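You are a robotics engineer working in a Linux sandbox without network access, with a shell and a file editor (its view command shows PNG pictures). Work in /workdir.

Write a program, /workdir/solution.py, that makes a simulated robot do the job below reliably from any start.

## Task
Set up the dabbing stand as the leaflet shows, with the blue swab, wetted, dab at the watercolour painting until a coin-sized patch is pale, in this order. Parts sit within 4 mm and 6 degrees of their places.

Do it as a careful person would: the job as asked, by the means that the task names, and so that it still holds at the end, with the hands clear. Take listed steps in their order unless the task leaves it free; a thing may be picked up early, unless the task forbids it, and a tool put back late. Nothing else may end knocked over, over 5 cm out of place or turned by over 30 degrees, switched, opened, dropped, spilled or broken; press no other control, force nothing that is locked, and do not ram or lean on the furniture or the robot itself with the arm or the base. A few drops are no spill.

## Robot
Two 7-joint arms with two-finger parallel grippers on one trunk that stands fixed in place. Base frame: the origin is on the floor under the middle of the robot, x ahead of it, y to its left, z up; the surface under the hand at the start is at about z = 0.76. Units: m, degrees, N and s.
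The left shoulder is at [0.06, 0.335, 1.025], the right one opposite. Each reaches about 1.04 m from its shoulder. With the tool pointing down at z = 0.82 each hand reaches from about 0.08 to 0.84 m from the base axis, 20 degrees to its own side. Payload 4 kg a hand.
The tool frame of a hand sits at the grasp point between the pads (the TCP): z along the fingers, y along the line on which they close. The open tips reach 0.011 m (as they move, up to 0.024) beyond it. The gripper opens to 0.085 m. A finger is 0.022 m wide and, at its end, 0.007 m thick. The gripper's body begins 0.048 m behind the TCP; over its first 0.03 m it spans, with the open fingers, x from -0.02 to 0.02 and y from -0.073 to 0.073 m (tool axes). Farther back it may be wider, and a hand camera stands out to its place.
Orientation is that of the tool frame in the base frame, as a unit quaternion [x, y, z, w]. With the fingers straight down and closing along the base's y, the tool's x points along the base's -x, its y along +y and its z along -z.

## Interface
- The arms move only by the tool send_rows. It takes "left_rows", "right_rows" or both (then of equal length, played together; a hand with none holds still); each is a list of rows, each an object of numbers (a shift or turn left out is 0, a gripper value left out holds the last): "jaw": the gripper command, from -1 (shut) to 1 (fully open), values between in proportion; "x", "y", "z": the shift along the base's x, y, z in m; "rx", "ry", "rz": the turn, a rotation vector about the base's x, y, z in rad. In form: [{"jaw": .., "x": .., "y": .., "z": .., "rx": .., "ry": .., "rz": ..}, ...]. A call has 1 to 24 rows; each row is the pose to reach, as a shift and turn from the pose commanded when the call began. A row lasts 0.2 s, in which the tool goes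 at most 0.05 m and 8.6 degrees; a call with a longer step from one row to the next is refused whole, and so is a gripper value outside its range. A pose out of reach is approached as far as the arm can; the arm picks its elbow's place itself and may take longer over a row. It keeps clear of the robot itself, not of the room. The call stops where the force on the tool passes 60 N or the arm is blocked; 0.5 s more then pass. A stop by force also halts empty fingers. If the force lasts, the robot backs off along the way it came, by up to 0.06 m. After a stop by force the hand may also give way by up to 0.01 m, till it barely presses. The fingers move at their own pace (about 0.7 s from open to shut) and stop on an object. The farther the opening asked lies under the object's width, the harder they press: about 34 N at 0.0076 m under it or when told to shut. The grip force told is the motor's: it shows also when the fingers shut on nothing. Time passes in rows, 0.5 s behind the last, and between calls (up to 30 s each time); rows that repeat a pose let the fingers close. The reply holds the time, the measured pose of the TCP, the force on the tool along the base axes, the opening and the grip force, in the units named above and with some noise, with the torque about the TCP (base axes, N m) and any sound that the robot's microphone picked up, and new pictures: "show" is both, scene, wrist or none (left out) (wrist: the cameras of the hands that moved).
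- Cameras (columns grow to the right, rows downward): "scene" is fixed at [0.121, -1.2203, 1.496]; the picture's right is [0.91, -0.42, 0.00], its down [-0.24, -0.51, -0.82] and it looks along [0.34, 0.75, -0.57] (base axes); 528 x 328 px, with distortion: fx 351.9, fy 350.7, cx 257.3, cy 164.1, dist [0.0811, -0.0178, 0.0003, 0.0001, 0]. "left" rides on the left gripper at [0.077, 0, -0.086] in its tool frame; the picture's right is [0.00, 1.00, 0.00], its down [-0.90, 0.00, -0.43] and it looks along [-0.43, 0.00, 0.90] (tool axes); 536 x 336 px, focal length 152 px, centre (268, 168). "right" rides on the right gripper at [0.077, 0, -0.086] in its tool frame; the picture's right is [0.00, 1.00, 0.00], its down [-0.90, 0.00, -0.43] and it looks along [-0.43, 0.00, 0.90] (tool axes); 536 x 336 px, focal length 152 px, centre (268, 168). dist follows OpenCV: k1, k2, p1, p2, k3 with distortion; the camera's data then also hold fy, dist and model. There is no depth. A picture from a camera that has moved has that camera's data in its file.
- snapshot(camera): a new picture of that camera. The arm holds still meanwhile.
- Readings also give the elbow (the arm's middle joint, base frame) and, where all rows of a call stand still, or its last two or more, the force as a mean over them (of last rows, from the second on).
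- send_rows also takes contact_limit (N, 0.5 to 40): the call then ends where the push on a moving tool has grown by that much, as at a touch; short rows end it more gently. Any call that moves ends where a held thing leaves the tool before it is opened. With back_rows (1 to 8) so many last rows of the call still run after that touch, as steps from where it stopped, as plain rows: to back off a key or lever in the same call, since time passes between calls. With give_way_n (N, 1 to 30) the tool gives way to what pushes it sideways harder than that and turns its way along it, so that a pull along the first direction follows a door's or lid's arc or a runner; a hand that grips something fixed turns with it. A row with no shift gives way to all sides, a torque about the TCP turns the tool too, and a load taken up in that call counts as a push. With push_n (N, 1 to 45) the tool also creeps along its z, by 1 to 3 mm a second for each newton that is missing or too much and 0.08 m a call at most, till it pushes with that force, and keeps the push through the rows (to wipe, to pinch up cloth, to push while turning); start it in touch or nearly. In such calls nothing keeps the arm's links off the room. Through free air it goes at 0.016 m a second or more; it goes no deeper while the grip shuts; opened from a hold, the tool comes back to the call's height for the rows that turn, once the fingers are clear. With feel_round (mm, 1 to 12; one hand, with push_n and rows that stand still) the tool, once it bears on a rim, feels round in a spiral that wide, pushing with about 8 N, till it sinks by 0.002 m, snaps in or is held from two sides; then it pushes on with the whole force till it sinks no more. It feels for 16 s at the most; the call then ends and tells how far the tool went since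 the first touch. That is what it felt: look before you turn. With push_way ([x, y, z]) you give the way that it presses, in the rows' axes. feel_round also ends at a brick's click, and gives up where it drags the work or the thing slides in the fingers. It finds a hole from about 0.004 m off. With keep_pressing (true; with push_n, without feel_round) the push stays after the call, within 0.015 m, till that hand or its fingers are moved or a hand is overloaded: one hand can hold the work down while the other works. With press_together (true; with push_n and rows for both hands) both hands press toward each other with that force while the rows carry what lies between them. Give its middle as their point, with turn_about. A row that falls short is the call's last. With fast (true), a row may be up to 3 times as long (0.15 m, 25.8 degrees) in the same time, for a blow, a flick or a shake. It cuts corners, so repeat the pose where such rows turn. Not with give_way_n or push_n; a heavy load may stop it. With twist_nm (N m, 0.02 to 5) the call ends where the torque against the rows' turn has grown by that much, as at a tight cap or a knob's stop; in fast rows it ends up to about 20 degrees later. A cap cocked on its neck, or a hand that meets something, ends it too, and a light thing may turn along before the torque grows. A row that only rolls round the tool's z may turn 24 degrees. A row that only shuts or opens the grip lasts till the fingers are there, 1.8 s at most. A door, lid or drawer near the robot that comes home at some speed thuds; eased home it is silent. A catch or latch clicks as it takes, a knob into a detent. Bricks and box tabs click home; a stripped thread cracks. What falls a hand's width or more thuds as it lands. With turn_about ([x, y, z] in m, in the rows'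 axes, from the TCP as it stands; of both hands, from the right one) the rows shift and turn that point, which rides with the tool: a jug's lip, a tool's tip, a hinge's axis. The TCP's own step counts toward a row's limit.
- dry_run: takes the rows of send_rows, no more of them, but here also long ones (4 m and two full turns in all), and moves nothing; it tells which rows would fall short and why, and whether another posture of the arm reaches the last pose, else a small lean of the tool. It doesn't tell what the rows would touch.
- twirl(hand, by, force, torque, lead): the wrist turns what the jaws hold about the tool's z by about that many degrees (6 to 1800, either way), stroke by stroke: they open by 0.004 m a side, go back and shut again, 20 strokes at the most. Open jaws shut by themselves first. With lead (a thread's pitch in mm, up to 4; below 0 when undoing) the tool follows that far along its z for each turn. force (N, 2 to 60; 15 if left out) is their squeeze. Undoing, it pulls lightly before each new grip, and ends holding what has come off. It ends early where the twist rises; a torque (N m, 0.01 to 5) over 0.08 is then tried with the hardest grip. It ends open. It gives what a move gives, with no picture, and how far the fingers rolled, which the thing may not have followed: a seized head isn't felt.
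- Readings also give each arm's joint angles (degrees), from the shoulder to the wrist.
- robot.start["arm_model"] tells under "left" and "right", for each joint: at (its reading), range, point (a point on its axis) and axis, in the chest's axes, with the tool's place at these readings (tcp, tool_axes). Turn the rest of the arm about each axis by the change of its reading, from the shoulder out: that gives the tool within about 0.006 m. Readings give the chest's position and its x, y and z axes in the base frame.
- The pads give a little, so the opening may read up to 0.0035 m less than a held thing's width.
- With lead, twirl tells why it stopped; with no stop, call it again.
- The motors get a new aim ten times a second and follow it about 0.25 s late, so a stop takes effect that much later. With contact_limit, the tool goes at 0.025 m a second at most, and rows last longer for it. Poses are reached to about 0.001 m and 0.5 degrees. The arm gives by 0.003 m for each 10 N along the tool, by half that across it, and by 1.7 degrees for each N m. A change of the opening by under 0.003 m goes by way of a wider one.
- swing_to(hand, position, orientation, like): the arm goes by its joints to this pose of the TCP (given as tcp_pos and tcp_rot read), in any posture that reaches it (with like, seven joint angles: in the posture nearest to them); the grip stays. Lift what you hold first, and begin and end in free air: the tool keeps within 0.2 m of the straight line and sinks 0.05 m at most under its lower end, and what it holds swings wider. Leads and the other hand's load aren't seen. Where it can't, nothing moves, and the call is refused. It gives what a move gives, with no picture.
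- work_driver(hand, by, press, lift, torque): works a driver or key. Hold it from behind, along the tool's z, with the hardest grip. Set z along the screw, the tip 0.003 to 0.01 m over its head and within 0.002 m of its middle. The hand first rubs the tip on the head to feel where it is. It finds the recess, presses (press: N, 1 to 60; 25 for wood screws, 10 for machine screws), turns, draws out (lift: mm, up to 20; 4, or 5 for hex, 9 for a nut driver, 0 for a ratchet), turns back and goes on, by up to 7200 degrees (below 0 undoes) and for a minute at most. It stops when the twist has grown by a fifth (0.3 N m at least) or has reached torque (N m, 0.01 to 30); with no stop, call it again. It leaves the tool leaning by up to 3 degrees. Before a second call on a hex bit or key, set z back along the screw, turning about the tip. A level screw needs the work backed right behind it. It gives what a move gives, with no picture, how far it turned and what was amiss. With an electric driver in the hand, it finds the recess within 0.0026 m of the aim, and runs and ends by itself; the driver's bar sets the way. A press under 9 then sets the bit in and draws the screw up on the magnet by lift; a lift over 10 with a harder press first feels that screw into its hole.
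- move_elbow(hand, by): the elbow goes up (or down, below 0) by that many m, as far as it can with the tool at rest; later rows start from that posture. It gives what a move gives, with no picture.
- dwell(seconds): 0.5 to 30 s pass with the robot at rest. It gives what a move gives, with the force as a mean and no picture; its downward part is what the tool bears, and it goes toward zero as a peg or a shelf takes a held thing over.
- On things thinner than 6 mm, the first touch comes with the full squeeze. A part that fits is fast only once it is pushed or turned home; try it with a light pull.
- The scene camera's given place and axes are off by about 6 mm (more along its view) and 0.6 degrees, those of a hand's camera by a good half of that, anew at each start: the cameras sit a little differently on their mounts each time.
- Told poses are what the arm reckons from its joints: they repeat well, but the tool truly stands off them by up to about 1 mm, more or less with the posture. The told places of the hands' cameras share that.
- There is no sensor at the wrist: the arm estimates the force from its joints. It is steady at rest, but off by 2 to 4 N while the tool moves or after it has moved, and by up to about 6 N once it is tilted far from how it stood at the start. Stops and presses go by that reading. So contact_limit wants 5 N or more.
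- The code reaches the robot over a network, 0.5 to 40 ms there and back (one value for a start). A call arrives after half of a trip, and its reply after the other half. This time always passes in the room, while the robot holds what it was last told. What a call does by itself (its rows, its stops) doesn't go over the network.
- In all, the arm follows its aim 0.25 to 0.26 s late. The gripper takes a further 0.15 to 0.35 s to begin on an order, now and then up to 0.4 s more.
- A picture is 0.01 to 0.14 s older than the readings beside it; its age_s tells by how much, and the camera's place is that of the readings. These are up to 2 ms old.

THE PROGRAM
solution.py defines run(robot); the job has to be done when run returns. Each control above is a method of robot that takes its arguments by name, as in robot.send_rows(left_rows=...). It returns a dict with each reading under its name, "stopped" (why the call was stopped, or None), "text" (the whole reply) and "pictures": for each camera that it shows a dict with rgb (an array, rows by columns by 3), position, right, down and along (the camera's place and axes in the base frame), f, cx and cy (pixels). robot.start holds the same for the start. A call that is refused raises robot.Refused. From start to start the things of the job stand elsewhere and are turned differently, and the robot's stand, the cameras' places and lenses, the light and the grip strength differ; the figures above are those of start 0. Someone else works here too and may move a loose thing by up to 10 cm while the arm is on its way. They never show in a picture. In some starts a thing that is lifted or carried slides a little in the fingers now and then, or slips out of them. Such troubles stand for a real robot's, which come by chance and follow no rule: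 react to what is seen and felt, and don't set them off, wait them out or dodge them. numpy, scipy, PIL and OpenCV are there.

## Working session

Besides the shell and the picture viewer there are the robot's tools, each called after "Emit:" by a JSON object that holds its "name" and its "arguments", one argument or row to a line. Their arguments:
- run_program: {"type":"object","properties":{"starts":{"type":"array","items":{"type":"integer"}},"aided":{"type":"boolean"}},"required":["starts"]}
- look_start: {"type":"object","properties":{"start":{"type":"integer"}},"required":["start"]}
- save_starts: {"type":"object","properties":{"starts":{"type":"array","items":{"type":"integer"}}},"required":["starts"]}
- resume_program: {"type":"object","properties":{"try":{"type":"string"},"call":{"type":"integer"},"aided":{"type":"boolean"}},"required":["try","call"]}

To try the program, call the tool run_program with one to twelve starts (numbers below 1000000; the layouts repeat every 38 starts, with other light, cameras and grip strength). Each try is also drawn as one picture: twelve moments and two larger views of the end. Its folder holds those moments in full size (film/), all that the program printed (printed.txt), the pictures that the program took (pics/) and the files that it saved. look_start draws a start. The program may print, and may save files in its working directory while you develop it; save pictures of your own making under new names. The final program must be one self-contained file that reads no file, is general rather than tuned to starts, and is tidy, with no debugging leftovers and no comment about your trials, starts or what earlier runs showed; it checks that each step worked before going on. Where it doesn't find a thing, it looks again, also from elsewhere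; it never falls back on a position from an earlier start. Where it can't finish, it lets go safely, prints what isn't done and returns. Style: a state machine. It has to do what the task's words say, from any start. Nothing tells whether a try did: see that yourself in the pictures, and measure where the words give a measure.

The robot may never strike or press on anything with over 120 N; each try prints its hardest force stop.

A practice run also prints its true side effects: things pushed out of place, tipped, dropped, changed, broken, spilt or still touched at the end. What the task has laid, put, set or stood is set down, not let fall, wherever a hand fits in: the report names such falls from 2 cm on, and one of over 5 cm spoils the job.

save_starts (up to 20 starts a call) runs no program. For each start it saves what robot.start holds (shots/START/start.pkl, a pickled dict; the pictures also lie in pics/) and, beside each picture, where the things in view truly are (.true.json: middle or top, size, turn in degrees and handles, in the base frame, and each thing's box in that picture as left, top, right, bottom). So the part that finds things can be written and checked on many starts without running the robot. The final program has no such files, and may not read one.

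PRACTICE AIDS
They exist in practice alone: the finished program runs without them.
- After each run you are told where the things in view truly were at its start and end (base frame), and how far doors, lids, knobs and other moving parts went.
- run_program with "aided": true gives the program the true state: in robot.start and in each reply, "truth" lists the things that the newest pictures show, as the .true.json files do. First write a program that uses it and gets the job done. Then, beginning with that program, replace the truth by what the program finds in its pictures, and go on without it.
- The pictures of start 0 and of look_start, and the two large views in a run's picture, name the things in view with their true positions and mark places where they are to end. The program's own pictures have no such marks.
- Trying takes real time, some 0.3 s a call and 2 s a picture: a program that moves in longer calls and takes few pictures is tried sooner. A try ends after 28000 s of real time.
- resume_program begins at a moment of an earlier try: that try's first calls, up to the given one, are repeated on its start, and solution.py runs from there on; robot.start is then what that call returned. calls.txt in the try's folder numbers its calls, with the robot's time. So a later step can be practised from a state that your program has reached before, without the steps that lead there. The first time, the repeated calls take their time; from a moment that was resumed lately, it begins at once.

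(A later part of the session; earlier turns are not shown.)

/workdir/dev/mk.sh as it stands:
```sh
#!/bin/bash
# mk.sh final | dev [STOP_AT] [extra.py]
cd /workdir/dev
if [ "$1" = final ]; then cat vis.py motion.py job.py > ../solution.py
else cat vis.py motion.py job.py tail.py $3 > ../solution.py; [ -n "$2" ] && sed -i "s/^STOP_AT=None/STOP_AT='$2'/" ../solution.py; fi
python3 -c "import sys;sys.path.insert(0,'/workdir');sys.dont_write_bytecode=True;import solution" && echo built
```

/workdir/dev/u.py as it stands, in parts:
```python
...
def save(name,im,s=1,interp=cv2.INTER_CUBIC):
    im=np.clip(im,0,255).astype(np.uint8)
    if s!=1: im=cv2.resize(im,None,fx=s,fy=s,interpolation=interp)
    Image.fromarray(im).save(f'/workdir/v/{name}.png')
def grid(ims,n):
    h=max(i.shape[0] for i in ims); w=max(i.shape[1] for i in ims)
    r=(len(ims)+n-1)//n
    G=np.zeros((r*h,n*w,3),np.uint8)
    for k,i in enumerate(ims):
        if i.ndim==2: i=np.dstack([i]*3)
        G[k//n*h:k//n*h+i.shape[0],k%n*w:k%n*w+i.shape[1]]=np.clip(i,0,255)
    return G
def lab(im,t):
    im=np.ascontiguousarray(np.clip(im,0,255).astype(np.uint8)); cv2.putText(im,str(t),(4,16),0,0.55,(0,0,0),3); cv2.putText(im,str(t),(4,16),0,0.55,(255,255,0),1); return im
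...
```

Emit:
{"name": "run_program", "arguments": {
  "starts": [5000,5003,5006,5009,5012,5015,5018,5021,5024,5027,5030,5033]
}}

```text
start 5000: the program ran to its end; ended at 619 s after 299 calls; force stops 0; side effects: none; picture: runs/027_start5000/film.png
truly, at the start (base frame, m): stone dabbing stand middle [0.429, -0.053, 0.772], turned -100.0 degrees; pink blotting block middle [0.41, -0.307, 0.78], turned -107.0 degrees; yellow rinse cup middle [0.308, -0.162, 0.782], turned -175.0 degrees; blue water cup middle [0.416, 0.138, 0.788], turned -56.0 degrees; black swab pot middle [0.389, 0.32, 0.78], turned 128.0 degrees; watercolour painting middle [0.679, -0.122, 0.761], its own corners [[0.577, 0.026, 0.76], [0.577, -0.27, 0.76], [0.78, -0.27, 0.76], [0.78, 0.026, 0.76]], 100% lying open; bottom strip of masking tape middle [0.577, -0.056, 0.76], its own corners [[0.565, 0.034, 0.76], [0.565, -0.146, 0.76], [0.589, -0.145, 0.761], [0.588, 0.034, 0.76]], 100% lying open; yellow cup board middle [0.37, -0.307, 0.765], turned -111.0 degrees; folded paper towel middle [0.593, -0.238, 0.763], its own corners [[0.517, -0.291, 0.761], [0.588, -0.333, 0.761], [0.586, -0.332, 0.761], [0.516, -0.29, 0.761]], 35% lying open; stone swab holder middle [0.703, 0.393, 0.772], turned -79.0 degrees; painting rag middle [0.597, 0.558, 0.761], its own corners [[0.479, 0.677, 0.761], [0.486, 0.439, 0.761], [0.707, 0.444, 0.761], [0.7, 0.681, 0.761]], 100% lying open; blue cup board middle [0.428, 0.153, 0.765], turned -87.0 degrees; paint box lid middle [0.7, 0.261, 0.763], turned to 180.0 degrees (shut 0.0, open 180.0); pencil sketch of a flower middle [0.655, -0.266, 0.76], its own corners [[0.528, -0.136, 0.76], [0.495, -0.348, 0.76], [0.78, -0.397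, 0.76], [0.819, -0.179, 0.76]], 100% lying open; left strip of masking tape middle [0.694, 0.024, 0.761], its own corners [[0.566, 0.036, 0.76], [0.566, 0.011, 0.76], [0.817, 0.014, 0.76], [0.826, 0.037, 0.76]], 100% lying open; round brush no. 6 middle [0.711, 0.17, 0.77], turned -1.0 degrees
truly, at the end (base frame, m): stone dabbing stand middle [0.429, -0.053, 0.772], turned -100.0 degrees; pink blotting block middle [0.456, -0.058, 0.786], turned -100.0 degrees; yellow rinse cup middle [0.444, 0.031, 0.794], turned -170.0 degrees; blue water cup middle [0.415, -0.136, 0.794], turned -51.0 degrees; black swab pot middle [0.402, -0.048, 0.792], turned 88.0 degrees; watercolour painting middle [0.679, -0.122, 0.761], its own corners [[0.577, 0.026, 0.76], [0.577, -0.27, 0.76], [0.78, -0.27, 0.76], [0.78, 0.026, 0.76]], 100% lying open; dabbing stand leaflet middle [0.611, -0.611, 0.893], turned -87.0 degrees; painting rag middle [0.597, 0.558, 0.761], its own corners [[0.479, 0.677, 0.761], [0.486, 0.439, 0.761], [0.707, 0.444, 0.761], [0.7, 0.681, 0.761]], 100% lying open; yellow cup board middle [0.37, -0.307, 0.765], turned -111.0 degrees
truly, parts that move: paint box lid turns from 0 (shut) to 180 (open) degrees: 180 at the start, 180 to 180 on the way, 180 at the end; mister's pump head slides from 0 (shut) to 5 (open) mm: -0 at the start, -0 to -0 on the way, -0 at the end
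The pink block sits in its recess.
The black pot sits in its recess.
The yellow cup sits in its recess.
The blue cup sits in its recess.
The pale patch is 27 mm wide; 64% of its colour is gone.
The job is done.

start 5003: the program ran to its end; ended at 591 s after 303 calls; force stops 0; side effects: none; picture: runs/027_start5003/film.png
truly, at the start (base frame, m): stone dabbing stand middle [0.428, -0.208, 0.772], turned -95.0 degrees; pink blotting block middle [0.275, -0.239, 0.774], turned 150.0 degrees; yellow rinse cup middle [0.299, -0.411, 0.788], turned 49.0 degrees; blue water cup middle [0.4, 0.042, 0.788], turned -69.0 degrees; black swab pot middle [0.438, 0.16, 0.78], turned 45.0 degrees; watercolour painting middle [0.679, -0.272, 0.761], its own corners [[0.577, -0.124, 0.76], [0.577, -0.42, 0.76], [0.78, -0.42, 0.76], [0.78, -0.124, 0.76]], 100% lying open; blue cup board middle [0.43, 0.02, 0.765], turned -90.0 degrees; bottom strip of masking tape middle [0.577, -0.206, 0.76], its own corners [[0.565, -0.116, 0.76], [0.565, -0.296, 0.76], [0.589, -0.295, 0.761], [0.588, -0.116, 0.76]], 100% lying open; folded paper towel middle [0.593, -0.388, 0.763], its own corners [[0.517, -0.441, 0.761], [0.588, -0.483, 0.761], [0.586, -0.482, 0.761], [0.516, -0.44, 0.761]], 35% lying open; yellow cup board middle [0.347, -0.435, 0.765], turned -103.0 degrees; used cotton swab middle [0.649, -0.161, 0.765], turned -62.0 degrees; pencil sketch of a flower middle [0.655, -0.416, 0.76], its own corners [[0.528, -0.286, 0.76], [0.495, -0.498, 0.76], [0.78, -0.547, 0.76], [0.819, -0.329, 0.76]], 100% lying open; paint box lid middle [0.7, 0.111, 0.763], turned to 180.0 degrees (shut 0.0, open 180.0); left strip of masking tape middle [0.694, -0.126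, 0.761], its own corners [[0.566, -0.114, 0.76], [0.566, -0.139, 0.76], [0.817, -0.136, 0.76], [0.826, -0.113, 0.76]], 100% lying open; stone swab holder middle [0.706, 0.251, 0.772], turned -82.0 degrees; round brush no. 6 middle [0.711, 0.02, 0.77], turned -1.0 degrees
truly, at the end (base frame, m): stone dabbing stand middle [0.428, -0.208, 0.772], turned -95.0 degrees; pink blotting block middle [0.455, -0.21, 0.786], turned 85.0 degrees; yellow rinse cup middle [0.434, -0.123, 0.794], turned 74.0 degrees; blue water cup middle [0.419, -0.293, 0.794], turned -120.0 degrees; black swab pot middle [0.399, -0.205, 0.792], turned 25.0 degrees; watercolour painting middle [0.679, -0.272, 0.761], its own corners [[0.577, -0.124, 0.76], [0.577, -0.42, 0.76], [0.78, -0.42, 0.76], [0.78, -0.124, 0.76]], 100% lying open; yellow cup board middle [0.347, -0.435, 0.765], turned -103.0 degrees; dabbing stand leaflet middle [0.543, -0.758, 0.893], turned -88.0 degrees; painting rag middle [0.597, 0.408, 0.761], its own corners [[0.478, 0.527, 0.761], [0.486, 0.289, 0.761], [0.707, 0.294, 0.761], [0.7, 0.531, 0.761]], 100% lying open; folded paper towel middle [0.593, -0.388, 0.763], its own corners [[0.517, -0.441, 0.761], [0.588, -0.483, 0.761], [0.586, -0.482, 0.761], [0.516, -0.44, 0.761]], 35% lying open; pencil sketch of a flower middle [0.655, -0.416, 0.76], its own corners [[0.528, -0.286, 0.76], [0.495, -0.498, 0.76], [0.78, -0.547, 0.76], [0.819, -0.329, 0.76]], 100% lying open
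truly, parts that move: paint box lid turns from 0 (shut) to 180 (open) degrees: 180 at the start, 180 to 180 on the way, 180 at the end
The pink block sits in its recess.
The black pot sits in its recess.
The yellow cup sits in its recess.
The blue cup sits in its recess.
The pale patch is 27 mm wide; 64% of its colour is gone.
The job is done.

start 5006: the program ran to its end; ended at 617 s after 303 calls; force stops 0; side effects: none; picture: runs/027_start5006/film.png
truly, at the start (base frame, m): stone dabbing stand middle [0.487, -0.16, 0.772], turned -95.0 degrees; pink blotting block middle [0.362, -0.026, 0.774], turned 147.0 degrees; yellow rinse cup middle [0.346, -0.253, 0.782], turned -90.0 degrees; blue water cup middle [0.519, 0.107, 0.788], turned -80.0 degrees; black swab pot middle [0.412, 0.061, 0.786], turned -169.0 degrees; watercolour painting middle [0.729, -0.222, 0.761], its own corners [[0.627, -0.073, 0.76], [0.627, -0.37, 0.76], [0.83, -0.37, 0.76], [0.83, -0.073, 0.76]], 100% lying open; blue cup board middle [0.478, 0.1, 0.765], turned -80.0 degrees; bottom strip of masking tape middle [0.627, -0.156, 0.76], its own corners [[0.615, -0.065, 0.76], [0.615, -0.246, 0.76], [0.639, -0.245, 0.761], [0.638, -0.065, 0.76]], 100% lying open; paint box lid middle [0.75, 0.161, 0.763], turned to 180.0 degrees (shut 0.0, open 180.0); stone swab holder middle [0.739, 0.292, 0.772], turned -72.0 degrees; yellow cup board middle [0.427, -0.385, 0.765], turned -82.0 degrees; round brush no. 6 middle [0.761, 0.07, 0.77], turned -1.0 degrees; folded paper towel middle [0.643, -0.338, 0.763], its own corners [[0.567, -0.391, 0.761], [0.638, -0.433, 0.761], [0.636, -0.432, 0.761], [0.566, -0.39, 0.761]], 35% lying open; watercolour paint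 box middle [0.753, 0.009, 0.767], turned -89.0 degrees; painting rag middle [0.647, 0.458, 0.761], its own corners [[0.528, 0.577, 0.761], [0.536, 0.339, 0.761], [0.757, 0.344, 0.761], [0.75, 0.581, 0.761]], 100% lying open; right strip of masking tape middle [0.728, -0.226, 0.761], its own corners [[0.628, -0.216, 0.76], [0.628, -0.239, 0.761], [0.828, -0.236, 0.761], [0.829, -0.214, 0.76]], 100% lying open
truly, at the end (base frame, m): stone dabbing stand middle [0.485, -0.161, 0.772], turned -95.0 degrees; pink blotting block middle [0.513, -0.163, 0.786], turned 85.0 degrees; yellow rinse cup middle [0.493, -0.077, 0.794], turned -95.0 degrees; blue water cup middle [0.478, -0.246, 0.794], turned -99.0 degrees; black swab pot middle [0.458, -0.16, 0.792], turned 168.0 degrees; watercolour painting middle [0.729, -0.222, 0.761], its own corners [[0.627, -0.073, 0.76], [0.627, -0.37, 0.76], [0.83, -0.37, 0.76], [0.83, -0.073, 0.76]], 100% lying open; yellow cup board middle [0.427, -0.385, 0.765], turned -82.0 degrees; dabbing stand leaflet middle [0.599, -0.698, 0.893], turned -94.0 degrees; painting rag middle [0.647, 0.458, 0.761], its own corners [[0.528, 0.577, 0.761], [0.536, 0.339, 0.761], [0.757, 0.344, 0.761], [0.75, 0.581, 0.761]], 100% lying open
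truly, parts that move: paint box lid turns from 0 (shut) to 180 (open) degrees: 180 at the start, 180 to 180 on the way, 180 at the end
The pink block sits in its recess.
The black pot sits in its recess.
On the way out: the right hand fell short
The yellow cup sits in its recess.
The blue cup sits in its recess.
The pale patch is 27 mm wide; 63% of its colour is gone.
The job is done.

start 5009: the program ran to its end; ended at 632 s after 303 calls; force stops 0; side effects: none; picture: runs/027_start5009/film.png
truly, at the start (base frame, m): stone dabbing stand middle [0.38, -0.035, 0.772], turned 169.0 degrees; pink blotting block middle [0.349, -0.188, 0.774], turned 105.0 degrees; yellow rinse cup middle [0.412, -0.498, 0.782], turned 96.0 degrees; blue water cup middle [0.472, 0.135, 0.788], turned -102.0 degrees; black swab pot middle [0.455, 0.215, 0.78], turned 163.0 degrees; blue swab middle [0.717, 0.331, 0.803], turned -70.0 degrees; watercolour painting middle [0.679, -0.172, 0.761], its own corners [[0.577, -0.023, 0.76], [0.577, -0.32, 0.76], [0.78, -0.32, 0.76], [0.78, -0.023, 0.76]], 100% lying open; bottom strip of masking tape middle [0.577, -0.106, 0.76], its own corners [[0.565, -0.015, 0.76], [0.565, -0.196, 0.76], [0.589, -0.195, 0.761], [0.588, -0.015, 0.76]], 100% lying open; folded paper towel middle [0.593, -0.288, 0.763], its own corners [[0.517, -0.341, 0.761], [0.588, -0.383, 0.761], [0.586, -0.382, 0.761], [0.516, -0.34, 0.761]], 35% lying open; blue cup board middle [0.431, 0.144, 0.765], turned -102.0 degrees; right strip of masking tape middle [0.678, -0.176, 0.761], its own corners [[0.578, -0.166, 0.76], [0.578, -0.189, 0.761], [0.778, -0.186, 0.761], [0.779, -0.164, 0.76]], 100% lying open; yellow cup board middle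 [0.38, -0.32, 0.765], turned -90.0 degrees; used cotton swab middle [0.649, -0.061, 0.765], turned -62.0 degrees; pencil sketch of a flower middle [0.656, -0.316, 0.76], its own corners [[0.528, -0.186, 0.76], [0.495, -0.398, 0.76], [0.78, -0.447, 0.76], [0.819, -0.229, 0.76]], 100% lying open; paint box lid middle [0.7, 0.211, 0.763], turned to 180.0 degrees (shut 0.0, open 180.0); stone swab holder middle [0.717, 0.331, 0.772], turned -70.0 degrees
truly, at the end (base frame, m): stone dabbing stand middle [0.38, -0.035, 0.772], turned 169.0 degrees; pink blotting block middle [0.375, -0.061, 0.786], turned 169.0 degrees; yellow rinse cup middle [0.464, -0.052, 0.794], turned 145.0 degrees; blue water cup middle [0.297, -0.02, 0.794], turned -98.0 degrees; black swab pot middle [0.386, -0.008, 0.792], turned -164.0 degrees; watercolour painting middle [0.679, -0.172, 0.761], its own corners [[0.577, -0.023, 0.76], [0.577, -0.32, 0.76], [0.78, -0.32, 0.76], [0.78, -0.023, 0.76]], 100% lying open; dabbing stand leaflet middle [0.563, -0.651, 0.893], turned -92.0 degrees; yellow cup board middle [0.38, -0.32, 0.765], turned -90.0 degrees; painting rag middle [0.597, 0.508, 0.761], its own corners [[0.478, 0.627, 0.761], [0.486, 0.389, 0.761], [0.707, 0.394, 0.761], [0.7, 0.631, 0.761]], 100% lying open
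truly, parts that move: paint box lid turns from 0 (shut) to 180 (open) degrees: 180 at the start, 180 to 180 on the way, 180 at the end; mister's pump head slides from 0 (shut) to 5 (open) mm: -0 at the start, -0 to -0 on the way, -0 at the end
The pink block sits in its recess.
The black pot sits in its recess.
The yellow cup sits in its recess.
The blue cup sits in its recess.
The pale patch is 27 mm wide; 63% of its colour is gone.
The job is done.

start 5012: the program ran to its end; ended at 613 s after 304 calls; force stops 0; side effects: none; picture: runs/027_start5012/film.png
truly, at the start (base frame, m): stone dabbing stand middle [0.462, -0.103, 0.772], turned -80.0 degrees; pink blotting block middle [0.5, -0.339, 0.78], turned -118.0 degrees; yellow rinse cup middle [0.339, -0.223, 0.782], turned 167.0 degrees; blue water cup middle [0.458, 0.151, 0.788], turned 5.0 degrees; black swab pot middle [0.339, -0.085, 0.78], turned -139.0 degrees; blue swab middle [0.776, 0.336, 0.803], turned -86.0 degrees; watercolour painting middle [0.729, -0.172, 0.761], its own corners [[0.627, -0.024, 0.76], [0.627, -0.32, 0.76], [0.83, -0.32, 0.76], [0.83, -0.024, 0.76]], 100% lying open; blue cup board middle [0.453, 0.124, 0.765], turned -73.0 degrees; yellow cup board middle [0.441, -0.321, 0.765], turned -92.0 degrees; folded paper towel middle [0.643, -0.288, 0.763], its own corners [[0.567, -0.341, 0.761], [0.638, -0.384, 0.761], [0.636, -0.382, 0.761], [0.566, -0.34, 0.761]], 35% lying open; paint box lid middle [0.75, 0.211, 0.763], turned to 180.0 degrees (shut 0.0, open 180.0); round brush no. 6 middle [0.761, 0.12, 0.77], turned -1.0 degrees; bottom strip of masking tape middle [0.627, -0.106, 0.76], its own corners [[0.615, -0.016, 0.76], [0.615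, -0.196, 0.76], [0.639, -0.195, 0.761], [0.638, -0.016, 0.76]], 100% lying open; watercolour paint box middle [0.753, 0.059, 0.767], turned -89.0 degrees; pencil sketch of a flower middle [0.705, -0.316, 0.76], its own corners [[0.578, -0.186, 0.76], [0.545, -0.398, 0.76], [0.83, -0.447, 0.76], [0.869, -0.229, 0.76]], 100% lying open; used cotton swab middle [0.699, -0.061, 0.765], turned -62.0 degrees
truly, at the end (base frame, m): stone dabbing stand middle [0.463, -0.102, 0.772], turned -80.0 degrees; pink blotting block middle [0.49, -0.098, 0.786], turned -80.0 degrees; yellow rinse cup middle [0.449, -0.019, 0.794], turned 177.0 degrees; blue water cup middle [0.477, -0.186, 0.794], turned -32.0 degrees; black swab pot middle [0.436, -0.107, 0.792], turned -144.0 degrees; watercolour painting middle [0.729, -0.172, 0.761], its own corners [[0.627, -0.024, 0.76], [0.627, -0.32, 0.76], [0.83, -0.32, 0.76], [0.83, -0.024, 0.76]], 100% lying open; dabbing stand leaflet middle [0.639, -0.649, 0.893], turned -90.0 degrees; yellow cup board middle [0.441, -0.321, 0.765], turned -92.0 degrees; painting rag middle [0.647, 0.508, 0.761], its own corners [[0.529, 0.626, 0.761], [0.536, 0.389, 0.761], [0.757, 0.394, 0.761], [0.75, 0.631, 0.761]], 100% lying open
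truly, parts that move: paint box lid turns from 0 (shut) to 180 (open) degrees: 180 at the start, 180 to 180 on the way, 180 at the end
The pink block sits in its recess.
The black pot sits in its recess.
The yellow cup sits in its recess.
The blue cup sits in its recess.
The pale patch is 25 mm wide; 61% of its colour is gone.
The job is done.

start 5015: the program ran to its end; ended at 783 s after 387 calls; force stops 0; side effects: none; picture: runs/027_start5015/film.png
truly, at the start (base frame, m): stone dabbing stand middle [0.43, -0.155, 0.772], turned 8.0 degrees; pink blotting block middle [0.355, -0.463, 0.774], turned -9.0 degrees; yellow rinse cup middle [0.408, -0.281, 0.782], turned -99.0 degrees; blue water cup middle [0.512, 0.083, 0.788], turned -83.0 degrees; black swab pot middle [0.435, 0.191, 0.78], turned 59.0 degrees; blue swab middle [0.747, 0.288, 0.803], turned -112.0 degrees; watercolour painting middle [0.729, -0.222, 0.761], its own corners [[0.627, -0.074, 0.76], [0.627, -0.37, 0.76], [0.83, -0.37, 0.76], [0.83, -0.074, 0.76]], 100% lying open; blue cup board middle [0.47, 0.078, 0.765], turned -83.0 degrees; yellow cup board middle [0.384, -0.358, 0.765], turned -102.0 degrees; bottom strip of masking tape middle [0.627, -0.156, 0.76], its own corners [[0.615, -0.066, 0.76], [0.615, -0.246, 0.76], [0.639, -0.245, 0.761], [0.638, -0.066, 0.76]], 100% lying open; folded paper towel middle [0.643, -0.338, 0.763], its own corners [[0.567, -0.391, 0.761], [0.638, -0.434, 0.761], [0.636, -0.432, 0.761], [0.566, -0.39, 0.761]], 35% lying open; paint box lid middle [0.75, 0.161, 0.763], turned to 180.0 degrees (shut 0.0, open 180.0); stone swab holder middle [0.747, 0.288, 0.772], turned -112.0 degrees; pencil sketch of a flower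 middle [0.705, -0.366, 0.76], its own corners [[0.578, -0.236, 0.76], [0.545, -0.448, 0.76], [0.83, -0.497, 0.76], [0.869, -0.279, 0.76]], 100% lying open; round brush no. 6 middle [0.761, 0.07, 0.77], turned -1.0 degrees; painting rag middle [0.647, 0.458, 0.761], its own corners [[0.528, 0.576, 0.761], [0.536, 0.339, 0.761], [0.757, 0.344, 0.761], [0.75, 0.581, 0.761]], 100% lying open
truly, at the end (base frame, m): stone dabbing stand middle [0.43, -0.155, 0.772], turned 8.0 degrees; pink blotting block middle [0.427, -0.128, 0.786], turned 8.0 degrees; yellow rinse cup middle [0.345, -0.167, 0.794], turned -22.0 degrees; blue water cup middle [0.515, -0.142, 0.794], turned -89.0 degrees; black swab pot middle [0.434, -0.183, 0.792], turned 112.0 degrees; watercolour painting middle [0.729, -0.222, 0.761], its own corners [[0.627, -0.074, 0.76], [0.627, -0.37, 0.76], [0.83, -0.37, 0.76], [0.83, -0.074, 0.76]], 100% lying open; dabbing stand leaflet middle [0.582, -0.699, 0.893], turned -95.0 degrees; yellow cup board middle [0.384, -0.358, 0.765], turned -102.0 degrees; painting rag middle [0.647, 0.458, 0.761], its own corners [[0.528, 0.576, 0.761], [0.536, 0.339, 0.761], [0.757, 0.344, 0.761], [0.75, 0.581, 0.761]], 100% lying open
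truly, parts that move: paint box lid turns from 0 (shut) to 180 (open) degrees: 180 at the start, 180 to 180 on the way, 180 at the end
seat_part: the pink block doesn't sit in its recess
The pink block sits in its recess.
The black pot sits in its recess.
The yellow cup sits in its recess.
The blue cup sits in its recess.
check_stand: out of place: yellow cup
The yellow cup sits in its recess.
take_swab: the two views of the holder don't agree
take_swab: the two views of the holder don't agree
take_swab: the two views of the holder don't agree
take_swab: the two views of the holder don't agree
take_swab: the two views of the holder don't agree
take_swab: the two views of the holder don't agree
take_swab: the two views of the holder don't agree
take_swab: the two views of the holder don't agree
take_swab: the two views of the holder don't agree
The pale patch is 27 mm wide; 64% of its colour is gone.
The job is done.

start 5018: the program ran to its end; ended at 645 s after 313 calls; force stops 0; side effects: none; picture: runs/027_start5018/film.png
truly, at the start (base frame, m): stone dabbing stand middle [0.479, -0.144, 0.772], turned -92.0 degrees; pink blotting block middle [0.318, -0.174, 0.774], turned 32.0 degrees; yellow rinse cup middle [0.329, -0.267, 0.782], turned 143.0 degrees; blue water cup middle [0.452, 0.106, 0.788], turned -122.0 degrees; black swab pot middle [0.352, -0.071, 0.78], turned 139.0 degrees; blue swab middle [0.77, 0.286, 0.803], turned -114.0 degrees; watercolour painting middle [0.729, -0.222, 0.761], its own corners [[0.627, -0.074, 0.76], [0.627, -0.37, 0.76], [0.83, -0.37, 0.76], [0.83, -0.074, 0.76]], 100% lying open; bottom strip of masking tape middle [0.627, -0.156, 0.76], its own corners [[0.615, -0.066, 0.76], [0.615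, -0.246, 0.76], [0.639, -0.245, 0.761], [0.638, -0.066, 0.76]], 100% lying open; folded paper towel middle [0.643, -0.338, 0.763], its own corners [[0.567, -0.391, 0.761], [0.638, -0.434, 0.761], [0.636, -0.432, 0.761], [0.566, -0.39, 0.761]], 35% lying open; blue cup board middle [0.494, 0.084, 0.765], turned -100.0 degrees; yellow cup board middle [0.431, -0.416, 0.765], turned -73.0 degrees; pencil sketch of a flower middle [0.705, -0.366, 0.76], its own corners [[0.578, -0.236, 0.76], [0.545, -0.448, 0.76], [0.83, -0.497, 0.76], [0.869, -0.279, 0.76]], 100% lying open; used cotton swab middle [0.699, -0.111, 0.765], turned -62.0 degrees; paint box lid middle [0.75, 0.161, 0.763], turned to 180.0 degrees (shut 0.0, open 180.0); left strip of masking tape middle [0.744, -0.076, 0.761], its own corners [[0.616, -0.064, 0.76], [0.616, -0.089, 0.76], [0.867, -0.086, 0.76], [0.876, -0.063, 0.76]], 100% lying open; stone swab holder middle [0.77, 0.286, 0.772], turned -114.0 degrees
truly, at the end (base frame, m): stone dabbing stand middle [0.479, -0.144, 0.772], turned -92.0 degrees; pink blotting block middle [0.506, -0.146, 0.786], turned -92.0 degrees; yellow rinse cup middle [0.481, -0.059, 0.794], turned 141.0 degrees; blue water cup middle [0.476, -0.229, 0.794], turned -171.0 degrees; black swab pot middle [0.45, -0.144, 0.792], turned 137.0 degrees; blue swab middle [0.772, 0.286, 0.803], turned -113.0 degrees; watercolour painting middle [0.729, -0.222, 0.761], its own corners [[0.627, -0.074, 0.76], [0.627, -0.37, 0.76], [0.83, -0.37, 0.76], [0.83, -0.074, 0.76]], 100% lying open; yellow cup board middle [0.431, -0.416, 0.765], turned -73.0 degrees; dabbing stand leaflet middle [0.654, -0.72, 0.893], turned -90.0 degrees; painting rag middle [0.647, 0.458, 0.761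], its own corners [[0.528, 0.576, 0.761], [0.536, 0.339, 0.761], [0.757, 0.344, 0.761], [0.75, 0.581, 0.761]], 100% lying open
truly, parts that move: paint box lid turns from 0 (shut) to 180 (open) degrees: 180 at the start, 180 to 180 on the way, 180 at the end; mister's pump head slides from 0 (shut) to 5 (open) mm: -0 at the start, -0 to -0 on the way, -0 at the end
pick_part: the pink block isn't where it seemed to be
The pink block sits in its recess.
The black pot sits in its recess.
The yellow cup sits in its recess.
The blue cup sits in its recess.
The pale patch is 26 mm wide; 62% of its colour is gone.
The job is done.

start 5021: the program ran to its end; ended at 625 s after 300 calls; force stops 0; side effects: none; picture: runs/027_start5021/film.png
truly, at the start (base frame, m): stone dabbing stand middle [0.422, -0.05, 0.772], turned -85.0 degrees; pink blotting block middle [0.34, -0.279, 0.78], turned -121.0 degrees; yellow rinse cup middle [0.284, -0.076, 0.782], turned -135.0 degrees; blue water cup middle [0.459, 0.163, 0.788], turned -106.0 degrees; black swab pot middle [0.38, 0.328, 0.78], turned -107.0 degrees; watercolour painting middle [0.679, -0.122, 0.761], its own corners [[0.577, 0.026, 0.76], [0.577, -0.27, 0.76], [0.78, -0.27, 0.76], [0.78, 0.026, 0.76]], 100% lying open; stone swab holder middle [0.682, 0.382, 0.772], turned -104.0 degrees; blue cup board middle [0.418, 0.174, 0.765], turned -106.0 degrees; painting rag middle [0.597, 0.558, 0.761], its own corners [[0.479, 0.677, 0.761], [0.486, 0.439, 0.761], [0.707, 0.444, 0.761], [0.7, 0.681, 0.761]], 100% lying open; paint box lid middle [0.7, 0.261, 0.763], turned to 180.0 degrees (shut 0.0, open 180.0); yellow cup board middle [0.337, -0.29, 0.765], turned -100.0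 degrees; round brush no. 6 middle [0.711, 0.17, 0.77], turned -1.0 degrees; folded paper towel middle [0.593, -0.238, 0.763], its own corners [[0.517, -0.291, 0.761], [0.588, -0.333, 0.761], [0.586, -0.332, 0.761], [0.516, -0.29, 0.761]], 35% lying open
truly, at the end (base frame, m): stone dabbing stand middle [0.422, -0.05, 0.772], turned -85.0 degrees; pink blotting block middle [0.449, -0.048, 0.786], turned -85.0 degrees; yellow rinse cup middle [0.414, 0.035, 0.794], turned -85.0 degrees; blue water cup middle [0.43, -0.135, 0.794], turned -101.0 degrees; black swab pot middle [0.395, -0.052, 0.792], turned -148.0 degrees; watercolour painting middle [0.679, -0.122, 0.761], its own corners [[0.577, 0.026, 0.76], [0.577, -0.27, 0.76], [0.78, -0.27, 0.76], [0.78, 0.026, 0.76]], 100% lying open; dabbing stand leaflet middle [0.622, -0.611, 0.893], turned -88.0 degrees; painting rag middle [0.597, 0.558, 0.761], its own corners [[0.479, 0.677, 0.761], [0.486, 0.439, 0.761], [0.707, 0.444, 0.761], [0.7, 0.681, 0.761]], 100% lying open; yellow cup board middle [0.337, -0.29, 0.765], turned -100.0 degrees
truly, parts that move: paint box lid turns from 0 (shut) to 180 (open) degrees: 180 at the start, 180 to 180 on the way, 180 at the end
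The pink block sits in its recess.
The black pot sits in its recess.
The yellow cup sits in its recess.
The blue cup sits in its recess.
The pale patch is 27 mm wide; 62% of its colour is gone.
The job is done.

start 5024: the program ran to its end; ended at 616 s after 302 calls; force stops 0; side effects: none; picture: runs/027_start5024/film.png
truly, at the start (base frame, m): stone dabbing stand middle [0.418, -0.109, 0.772], turned 150.0 degrees; pink blotting block middle [0.348, -0.444, 0.774], turned 79.0 degrees; yellow rinse cup middle [0.481, -0.487, 0.782], turned 175.0 degrees; blue water cup middle [0.496, 0.091, 0.788], turned -169.0 degrees; black swab pot middle [0.479, 0.171, 0.78], turned -24.0 degrees; watercolour painting middle [0.729, -0.222, 0.761], its own corners [[0.627, -0.074, 0.76], [0.627, -0.37, 0.76], [0.83, -0.37, 0.76], [0.83, -0.074, 0.76]], 100% lying open; blue cup board middle [0.48, 0.07, 0.765], turned -90.0 degrees; yellow cup board middle [0.387, -0.337, 0.765], turned -74.0 degrees; folded paper towel middle [0.643, -0.338, 0.763], its own corners [[0.567, -0.391, 0.761], [0.638, -0.434, 0.761], [0.636, -0.432, 0.761], [0.566, -0.39, 0.761]], 35% lying open; bottom strip of masking tape middle [0.627, -0.156, 0.76], its own corners [[0.615, -0.066, 0.76], [0.615, -0.246, 0.76], [0.639, -0.245, 0.761], [0.638, -0.066, 0.76]], 100% lying open; pencil sketch of a flower middle [0.705, -0.366, 0.76], its own corners [[0.578, -0.236, 0.76], [0.545, -0.448, 0.76], [0.83, -0.497, 0.76], [0.869, -0.279, 0.76]], 100% lying open; paint box lid middle [0.75, 0.161, 0.763], turned to 180.0 degrees (shut 0.0, open 180.0); stone swab holder middle [0.738, 0.281, 0.772], turned -72.0 degrees
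truly, at the end (base frame, m): stone dabbing stand middle [0.418, -0.109, 0.772], turned 150.0 degrees; pink blotting block middle [0.406, -0.133, 0.786], turned 150.0 degrees; yellow rinse cup middle [0.492, -0.152, 0.794], turned -155.0 degrees; blue water cup middle [0.344, -0.067, 0.794], turned 177.0 degrees; black swab pot middle [0.432, -0.085, 0.792], turned -8.0 degrees; watercolour painting middle [0.729, -0.222, 0.761], its own corners [[0.627, -0.074, 0.76], [0.627, -0.37, 0.76], [0.83, -0.37, 0.76], [0.83, -0.074, 0.76]], 100% lying open; yellow cup board middle [0.387, -0.337, 0.765], turned -74.0 degrees; dabbing stand leaflet middle [0.643, -0.709, 0.893], turned -92.0 degrees; painting rag middle [0.647, 0.458, 0.761], its own corners [[0.528, 0.576, 0.761], [0.536, 0.339, 0.761], [0.757, 0.344, 0.761], [0.75, 0.581, 0.761]], 100% lying open
truly, parts that move: paint box lid turns from 0 (shut) to 180 (open) degrees: 180 at the start, 180 to 180 on the way, 180 at the end
The pink block sits in its recess.
The black pot sits in its recess.
The yellow cup sits in its recess.
The blue cup sits in its recess.
The pale patch is 27 mm wide; 61% of its colour is gone.
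The job is done.

start 5027: the program ran to its end; ended at 661 s after 306 calls; force stops 0; side effects: none; picture: runs/027_start5027/film.png
truly, at the start (base frame, m): stone dabbing stand middle [0.424, 0.011, 0.772], turned -90.0 degrees; pink blotting block middle [0.289, 0.08, 0.774], turned 178.0 degrees; yellow rinse cup middle [0.286, -0.097, 0.782], turned -70.0 degrees; blue water cup middle [0.47, 0.187, 0.788], turned -27.0 degrees; black swab pot middle [0.258, 0.15, 0.78], turned -66.0 degrees; blue swab middle [0.68, 0.461, 0.803], turned -90.0 degrees; watercolour painting middle [0.679, -0.072, 0.761], its own corners [[0.577, 0.076, 0.76], [0.577, -0.22, 0.76], [0.78, -0.22, 0.76], [0.78, 0.076, 0.76]], 100% lying open; bottom strip of masking tape middle [0.577, -0.006, 0.76], its own corners [[0.565, 0.084, 0.76], [0.565, -0.096, 0.76], [0.589, -0.095, 0.761], [0.588, 0.084, 0.76]], 100% lying open; folded paper towel middle [0.593, -0.188, 0.763], its own corners [[0.517, -0.241, 0.761], [0.588, -0.283, 0.761], [0.586, -0.282, 0.761], [0.516, -0.24, 0.761]], 35% lying open; used cotton swab middle [0.649, 0.039, 0.765], turned -62.0 degrees; yellow cup board middle [0.387, -0.253, 0.765], turned -98.0 degrees; right strip of masking tape middle [0.678, -0.076, 0.761], its own corners [[0.578, -0.066, 0.76], [0.578, -0.089, 0.761], [0.778, -0.087, 0.761], [0.779, -0.064, 0.76]], 100% lying open; blue cup board middle [0.439, 0.21, 0.765], turned -87.0 degrees; pencil sketch of a flower middle [0.655, -0.216, 0.76], its own corners [[0.528, -0.086, 0.76], [0.495, -0.298, 0.76], [0.78, -0.347, 0.76], [0.819, -0.129, 0.76]], 100% lying open; left strip of masking tape middle [0.694, 0.074, 0.761], its own corners [[0.566, 0.086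, 0.76], [0.566, 0.061, 0.76], [0.817, 0.064, 0.76], [0.826, 0.087, 0.76]], 100% lying open; watercolour paint box middle [0.703, 0.159, 0.767], turned -89.0 degrees
truly, at the end (base frame, m): stone dabbing stand middle [0.424, 0.011, 0.772], turned -90.0 degrees; pink blotting block middle [0.451, 0.011, 0.786], turned 91.0 degrees; yellow rinse cup middle [0.423, 0.097, 0.794], turned -65.0 degrees; blue water cup middle [0.425, -0.073, 0.794], turned -41.0 degrees; black swab pot middle [0.396, 0.011, 0.792], turned -125.0 degrees; watercolour painting middle [0.679, -0.072, 0.761], its own corners [[0.577, 0.076, 0.76], [0.577, -0.22, 0.76], [0.78, -0.22, 0.76], [0.78, 0.076, 0.76]], 100% lying open; dabbing stand leaflet middle [0.603, -0.566, 0.893], turned -92.0 degrees; painting rag middle [0.597, 0.608, 0.761], its own corners [[0.479, 0.727, 0.761], [0.486, 0.489, 0.761], [0.707, 0.494, 0.761], [0.7, 0.731, 0.761]], 100% lying open; yellow cup board middle [0.387, -0.253, 0.765], turned -98.0 degrees; stone swab holder middle [0.682, 0.458, 0.772], turned -91.0 degrees
truly, parts that move: paint box lid turns from 0 (shut) to 180 (open) degrees: 180 at the start, 180 to 180 on the way, 180 at the end
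seat_part: stopped in row 16 (left hand): the held thing left the tool; the commanded pose is now the measured one
The pink block has left the fingers.
The pink block sits in its recess.
The black pot sits in its recess.
The yellow cup sits in its recess.
The blue cup sits in its recess.
check_stand: it found no way there; nothing moved
The pale patch is 26 mm wide; 60% of its colour is gone.
The job is done.

start 5030: the program ran to its end; ended at 627 s after 305 calls; force stops 0; side effects: none; picture: runs/027_start5030/film.png
truly, at the start (base frame, m): stone dabbing stand middle [0.389, -0.09, 0.772], turned -87.0 degrees; pink blotting block middle [0.27, -0.184, 0.774], turned 101.0 degrees; yellow rinse cup middle [0.368, -0.521, 0.782], turned -97.0 degrees; blue water cup middle [0.41, 0.165, 0.788], turned 153.0 degrees; black swab pot middle [0.258, -0.103, 0.78], turned -52.0 degrees; watercolour painting middle [0.679, -0.172, 0.761], its own corners [[0.577, -0.023, 0.76], [0.577, -0.32, 0.76], [0.78, -0.32, 0.76], [0.78, -0.023, 0.76]], 100% lying open; blue cup board middle [0.391, 0.139, 0.765], turned -86.0 degrees; stone swab holder middle [0.682, 0.343, 0.772], turned -71.0 degrees; paint box lid middle [0.7, 0.211, 0.763], turned to 180.0 degrees (shut 0.0, open 180.0); yellow cup board middle [0.38, -0.32, 0.765], turned -90.0 degrees; bottom strip of masking tape middle [0.577, -0.106, 0.76], its own corners [[0.565, -0.015, 0.76], [0.565, -0.196, 0.76], [0.589, -0.195, 0.761], [0.588, -0.015, 0.76]], 100% lying open; round brush no. 6 middle [0.711, 0.12, 0.77], turned -1.0 degrees; folded paper towel middle [0.593, -0.288, 0.763], its own corners [[0.517, -0.341, 0.761], [0.588, -0.383, 0.761], [0.586, -0.382, 0.761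], [0.516, -0.34, 0.761]], 35% lying open; watercolour paint box middle [0.703, 0.059, 0.767], turned -89.0 degrees; painting rag middle [0.597, 0.508, 0.761], its own corners [[0.478, 0.627, 0.761], [0.486, 0.389, 0.761], [0.707, 0.394, 0.761], [0.7, 0.631, 0.761]], 100% lying open; pencil sketch of a flower middle [0.656, -0.316, 0.76], its own corners [[0.528, -0.186, 0.76], [0.495, -0.398, 0.76], [0.78, -0.447, 0.76], [0.819, -0.229, 0.76]], 100% lying open
truly, at the end (base frame, m): stone dabbing stand middle [0.389, -0.09, 0.772], turned -87.0 degrees; pink blotting block middle [0.416, -0.088, 0.786], turned 93.0 degrees; yellow rinse cup middle [0.384, -0.005, 0.794], turned -49.0 degrees; blue water cup middle [0.394, -0.174, 0.794], turned 127.0 degrees; black swab pot middle [0.361, -0.091, 0.792], turned 12.0 degrees; watercolour painting middle [0.679, -0.172, 0.761], its own corners [[0.577, -0.023, 0.76], [0.577, -0.32, 0.76], [0.78, -0.32, 0.76], [0.78, -0.023, 0.76]], 100% lying open; dabbing stand leaflet middle [0.549, -0.653, 0.893], turned -90.0 degrees; yellow cup board middle [0.38, -0.32, 0.765], turned -90.0 degrees; painting rag middle [0.597, 0.508, 0.761], its own corners [[0.478, 0.627, 0.761], [0.486, 0.389, 0.761], [0.707, 0.394, 0.761], [0.7, 0.631, 0.761]], 100% lying open
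truly, parts that move: paint box lid turns from 0 (shut) to 180 (open) degrees: 180 at the start, 180 to 180 on the way, 180 at the end
The pink block sits in its recess.
The black pot sits in its recess.
The yellow cup sits in its recess.
The blue cup sits in its recess.
The pale patch is 27 mm wide; 63% of its colour is gone.
The job is done.

start 5033: the program ran to its end; ended at 688 s after 332 calls; force stops 0; side effects: something was spilt; picture: runs/027_start5033/film.png
truly, at the start (base frame, m): stone dabbing stand middle [0.416, -0.049, 0.772], turned 151.0 degrees; pink blotting block middle [0.465, -0.273, 0.78], turned -89.0 degrees; yellow rinse cup middle [0.297, -0.257, 0.782], turned 37.0 degrees; blue water cup middle [0.513, 0.159, 0.788], turned -80.0 degrees; black swab pot middle [0.488, 0.302, 0.78], turned 178.0 degrees; watercolour painting middle [0.729, -0.122, 0.761], its own corners [[0.627, 0.026, 0.76], [0.627, -0.27, 0.76], [0.83, -0.27, 0.76], [0.83, 0.026, 0.76]], 100% lying open; blue cup board middle [0.472, 0.152, 0.765], turned -80.0 degrees; stone swab holder middle [0.738, 0.403, 0.772], turned -83.0 degrees; painting rag middle [0.647, 0.558, 0.761], its own corners [[0.529, 0.676, 0.761], [0.536, 0.439, 0.761], [0.757, 0.444, 0.761], [0.75, 0.681, 0.761]], 100% lying open; paint box lid middle [0.75, 0.261, 0.763], turned to 180.0 degrees (shut 0.0, open 180.0); bottom strip of masking tape middle [0.627, -0.056, 0.76], its own corners [[0.615, 0.034, 0.76], [0.615, -0.146, 0.76], [0.639, -0.145, 0.761], [0.638, 0.034, 0.76]], 100% lying open; yellow cup board middle [0.444, -0.276, 0.765], turned -90.0 degrees; round brush no. 6 middle [0.761, 0.17, 0.77], turned -1.0 degrees; used cotton swab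 middle [0.699, -0.011, 0.765], turned -62.0 degrees; folded paper towel middle [0.643, -0.238, 0.763], its own corners [[0.567, -0.291, 0.761], [0.638, -0.334, 0.761], [0.636, -0.332, 0.761], [0.566, -0.29, 0.761]], 35% lying open; watercolour paint box middle [0.753, 0.109, 0.767], turned -89.0 degrees
truly, at the end (base frame, m): stone dabbing stand middle [0.416, -0.049, 0.772], turned 151.0 degrees; pink blotting block middle [0.404, -0.073, 0.786], turned -29.0 degrees; yellow rinse cup middle [0.491, -0.089, 0.794], turned 39.0 degrees; blue water cup middle [0.342, -0.008, 0.794], turned -99.0 degrees; black swab pot middle [0.43, -0.024, 0.792], turned 176.0 degrees; watercolour painting middle [0.729, -0.122, 0.761], its own corners [[0.627, 0.026, 0.76], [0.627, -0.27, 0.76], [0.83, -0.27, 0.76], [0.83, 0.026, 0.76]], 100% lying open; dabbing stand leaflet middle [0.588, -0.604, 0.893], turned -87.0 degrees; painting rag middle [0.647, 0.558, 0.761], its own corners [[0.529, 0.676, 0.761], [0.536, 0.439, 0.761], [0.757, 0.444, 0.761], [0.75, 0.681, 0.761]], 100% lying open; yellow cup board middle [0.444, -0.276, 0.765], turned -90.0 degrees
truly, parts that move: paint box lid turns from 0 (shut) to 180 (open) degrees: 180 at the start, 180 to 180 on the way, 180 at the end; mister's pump head slides from 0 (shut) to 5 (open) mm: -0 at the start, -0 to -0 on the way, -0 at the end
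The pink block sits in its recess.
The black pot sits in its recess.
The yellow cup sits in its recess.
seat_part: the blue cup is no longer held
The blue cup has left the fingers.
seat_part: stopped in row 6 (left hand): the held thing left the tool; the commanded pose is now the measured one
The blue cup has left the fingers.
The blue cup sits in its recess.
The pale patch is 24 mm wide; 62% of its colour is gone.
The job is done.
```

```bash
cd /workdir/dev; cd ../runs/027_start5015; ls pics | wc -l; ls pics | head -100 | tr '\n' ' '; sed -n 1,12p calls.txt; cat pics/$(ls pics | grep json | sed -n 10p)
```

```text
212
000_left.json 000_left.png 000_right.json 000_right.png 000_scene.json 000_scene.png 006_left.json 006_left.png 011_right.json 011_right.png 015_right.json 015_right.png 016_right.json 016_right.png 017_right.json 017_right.png 019_right.json 019_right.png 020_right.json 020_right.png 028_left.json 028_left.png 030_left.json 030_left.png 031_left.json 031_left.png 032_left.json 032_left.png 034_left.json 034_left.png 042_right.json 042_right.png 044_right.json 044_right.png 047_right.json 047_right.png 048_right.json 048_right.png 051_right.json 051_right.png 053_right.json 053_right.png 057_right.json 057_right.png 064_right.json 064_right.png 066_right.json 066_right.png 074_left.json 074_left.png 076_left.json 076_left.png 079_left.json 079_left.png 080_left.json 080_left.png 082_left.json 082_left.png 085_left.json 085_left.png 089_left.json 089_left.png 096_right.json 096_right.png 098_right.json 098_right.png 101_right.json 101_right.png 102_right.json 102_right.png 104_right.json 104_right.png 107_right.json 107_right.png 109_right.json 109_right.png 111_right.json 111_right.png 117_right.json 117_right.png 119_right.json 119_right.png 122_right.json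 122_right.png 123_right.json 123_right.png 125_right.json 125_right.png 128_right.json 128_right.png 131_right.json 131_right.png 137_right.json 137_right.png 138_right.json 138_right.png 142_right.json 142_right.png 144_right.json 144_right.png 1 1.7 s send_rows
2 3.2 s send_rows
3 3.9 s send_rows
4 6.2 s swing_to
5 7.8 s send_rows
6 12.7 s send_rows
7 13.3 s send_rows
8 14.9 s swing_to
9 16.4 s send_rows
10 19.4 s send_rows
11 20.1 s swing_to
12 22.0 s send_rows
{"position": [0.5, -0.1236, 0.9601], "right": [0.4322, -0.9017, 0.0003], "down": [-0.8133, -0.3896, 0.4322], "along": [-0.3896, -0.1871, -0.9018], "f": 151.5, "cx": 268.0, "cy": 168.0, "age_s": 0.062}
```

```bash
cd /workdir/runs/027_start5033; sed -n 85,135p calls.txt | cut -c1-200; ls pics | grep png | tr '\n' ' '
```

```text
85 184.1 s send_rows
86 187.2 s send_rows
87 191.1 s send_rows
88 192.2 s swing_to
89 194.3 s send_rows
90 194.4 s dry_run
91 196.1 s send_rows
92 197.5 s send_rows
93 199.8 s send_rows
94 201.5 s send_rows
95 203.4 s send_rows
96 204.3 s send_rows
97 205.7 s send_rows
98 207.1 s send_rows
99 209.1 s send_rows
100 209.8 s swing_to
101 211.9 s send_rows
102 212.0 s dry_run
103 213.8 s send_rows
104 215.1 s send_rows
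105 217.4 s send_rows
106 219.2 s send_rows
107 221.8 s send_rows
108 222.5 s send_rows
109 223.8 s send_rows
110 225.3 s send_rows
111 227.2 s send_rows
112 228.0 s swing_to
113 230.1 s send_rows
114 230.2 s dry_run
115 232.1 s send_rows
116 233.5 s send_rows
117 235.8 s send_rows
118 237.6 s send_rows
119 239.3 s send_rows
120 241.8 s send_rows
121 243.2 s send_rows
122 245.6 s send_rows
123 248.3 s send_rows
124 249.5 s send_rows
125 251.2 s send_rows
126 252.6 s send_rows
127 254.0 s send_rows
128 256.5 s send_rows
129 257.4 s swing_to
130 259.9 s send_rows
131 263.9 s send_rows
132 267.2 s send_rows
133 268.4 s swing_to
134 270.3 s send_rows
135 273.3 s send_rows
000_left.png 000_right.png 000_scene.png 006_left.png 011_right.png 015_right.png 017_right.png 018_right.png 019_right.png 021_right.png 029_left.png 030_left.png 032_left.png 033_left.png 035_left.png 043_right.png 045_right.png 048_right.png 049_right.png 052_right.png 055_right.png 059_right.png 066_left.png 069_left.png 070_left.png 072_left.png 075_left.png 076_left.png 078_left.png 081_left.png 084_left.png 092_right.png 094_right.png 096_right.png 098_right.png 100_right.png 102_right.png 106_right.png 113_left.png 115_left.png 118_left.png 119_left.png 127_left.png 129_left.png 131_left.png 132_left.png 140_left.png 142_left.png 145_left.png 146_left.png 148_left.png 150_left.png 154_left.png 159_left.png 164_right.png 165_right.png 166_right.png 173_left.png 176_left.png 178_left.png 185_left.png 189_left.png 207_left.png 211_left.png 214_left.png 233_left.png 236_left.png 239_left.png 260_left.png 263_left.png 267_left.png 285_left.png 288_left.png 291_left.png 311_left.png 314_left.png 317_left.png 335_left.png 339_left.png 342_left.png 360_left.png 366_left.png 372_left.png 376_right.png 
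```

```bash
cd /workdir/dev; ls ../runs/027_start5015/pics | grep png | sed -n 50,85p | tr '\n' ' '; python3 - <<'E'
from u import *
import glob,cv2,numpy as np
from PIL import Image
fs=sorted(glob.glob('/workdir/runs/027_start5015/pics/*.png'))
fs=[f for f in fs if 150<=int(f.split('/')[-1][:3])<=200 and 'left' in f][:6]
save('a',grid([lab(np.asarray(Image.open(f).convert('RGB')).copy(),f.split('/')[-1]) for f in fs],3))
E
```

```text
144_right.png 145_right.png 147_right.png 149_right.png 151_right.png 153_right.png 155_right.png 159_right.png 164_right.png 167_right.png 169_right.png 170_right.png 177_left.png 180_left.png 181_left.png 187_left.png 188_left.png 194_left.png 195_left.png 201_left.png 202_left.png 207_left.png 209_left.png 214_left.png 215_left.png 221_left.png 222_left.png 228_left.png 229_left.png 234_left.png 235_left.png 241_left.png 242_left.png 250_left.png 253_left.png 269_left.png 
```

View /workdir/v/a.png

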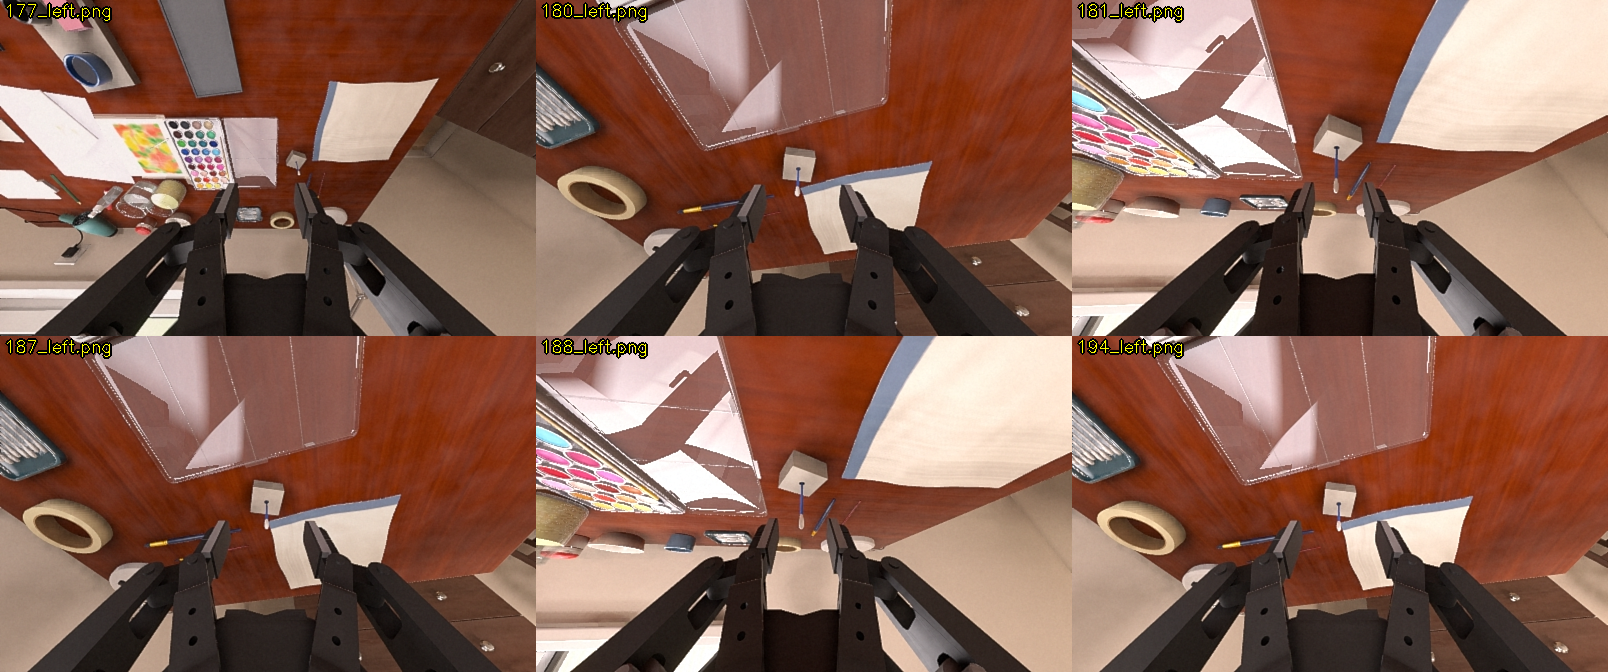

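```bash
cd /workdir/dev; ./mk.sh dev short
```

```text
built
```

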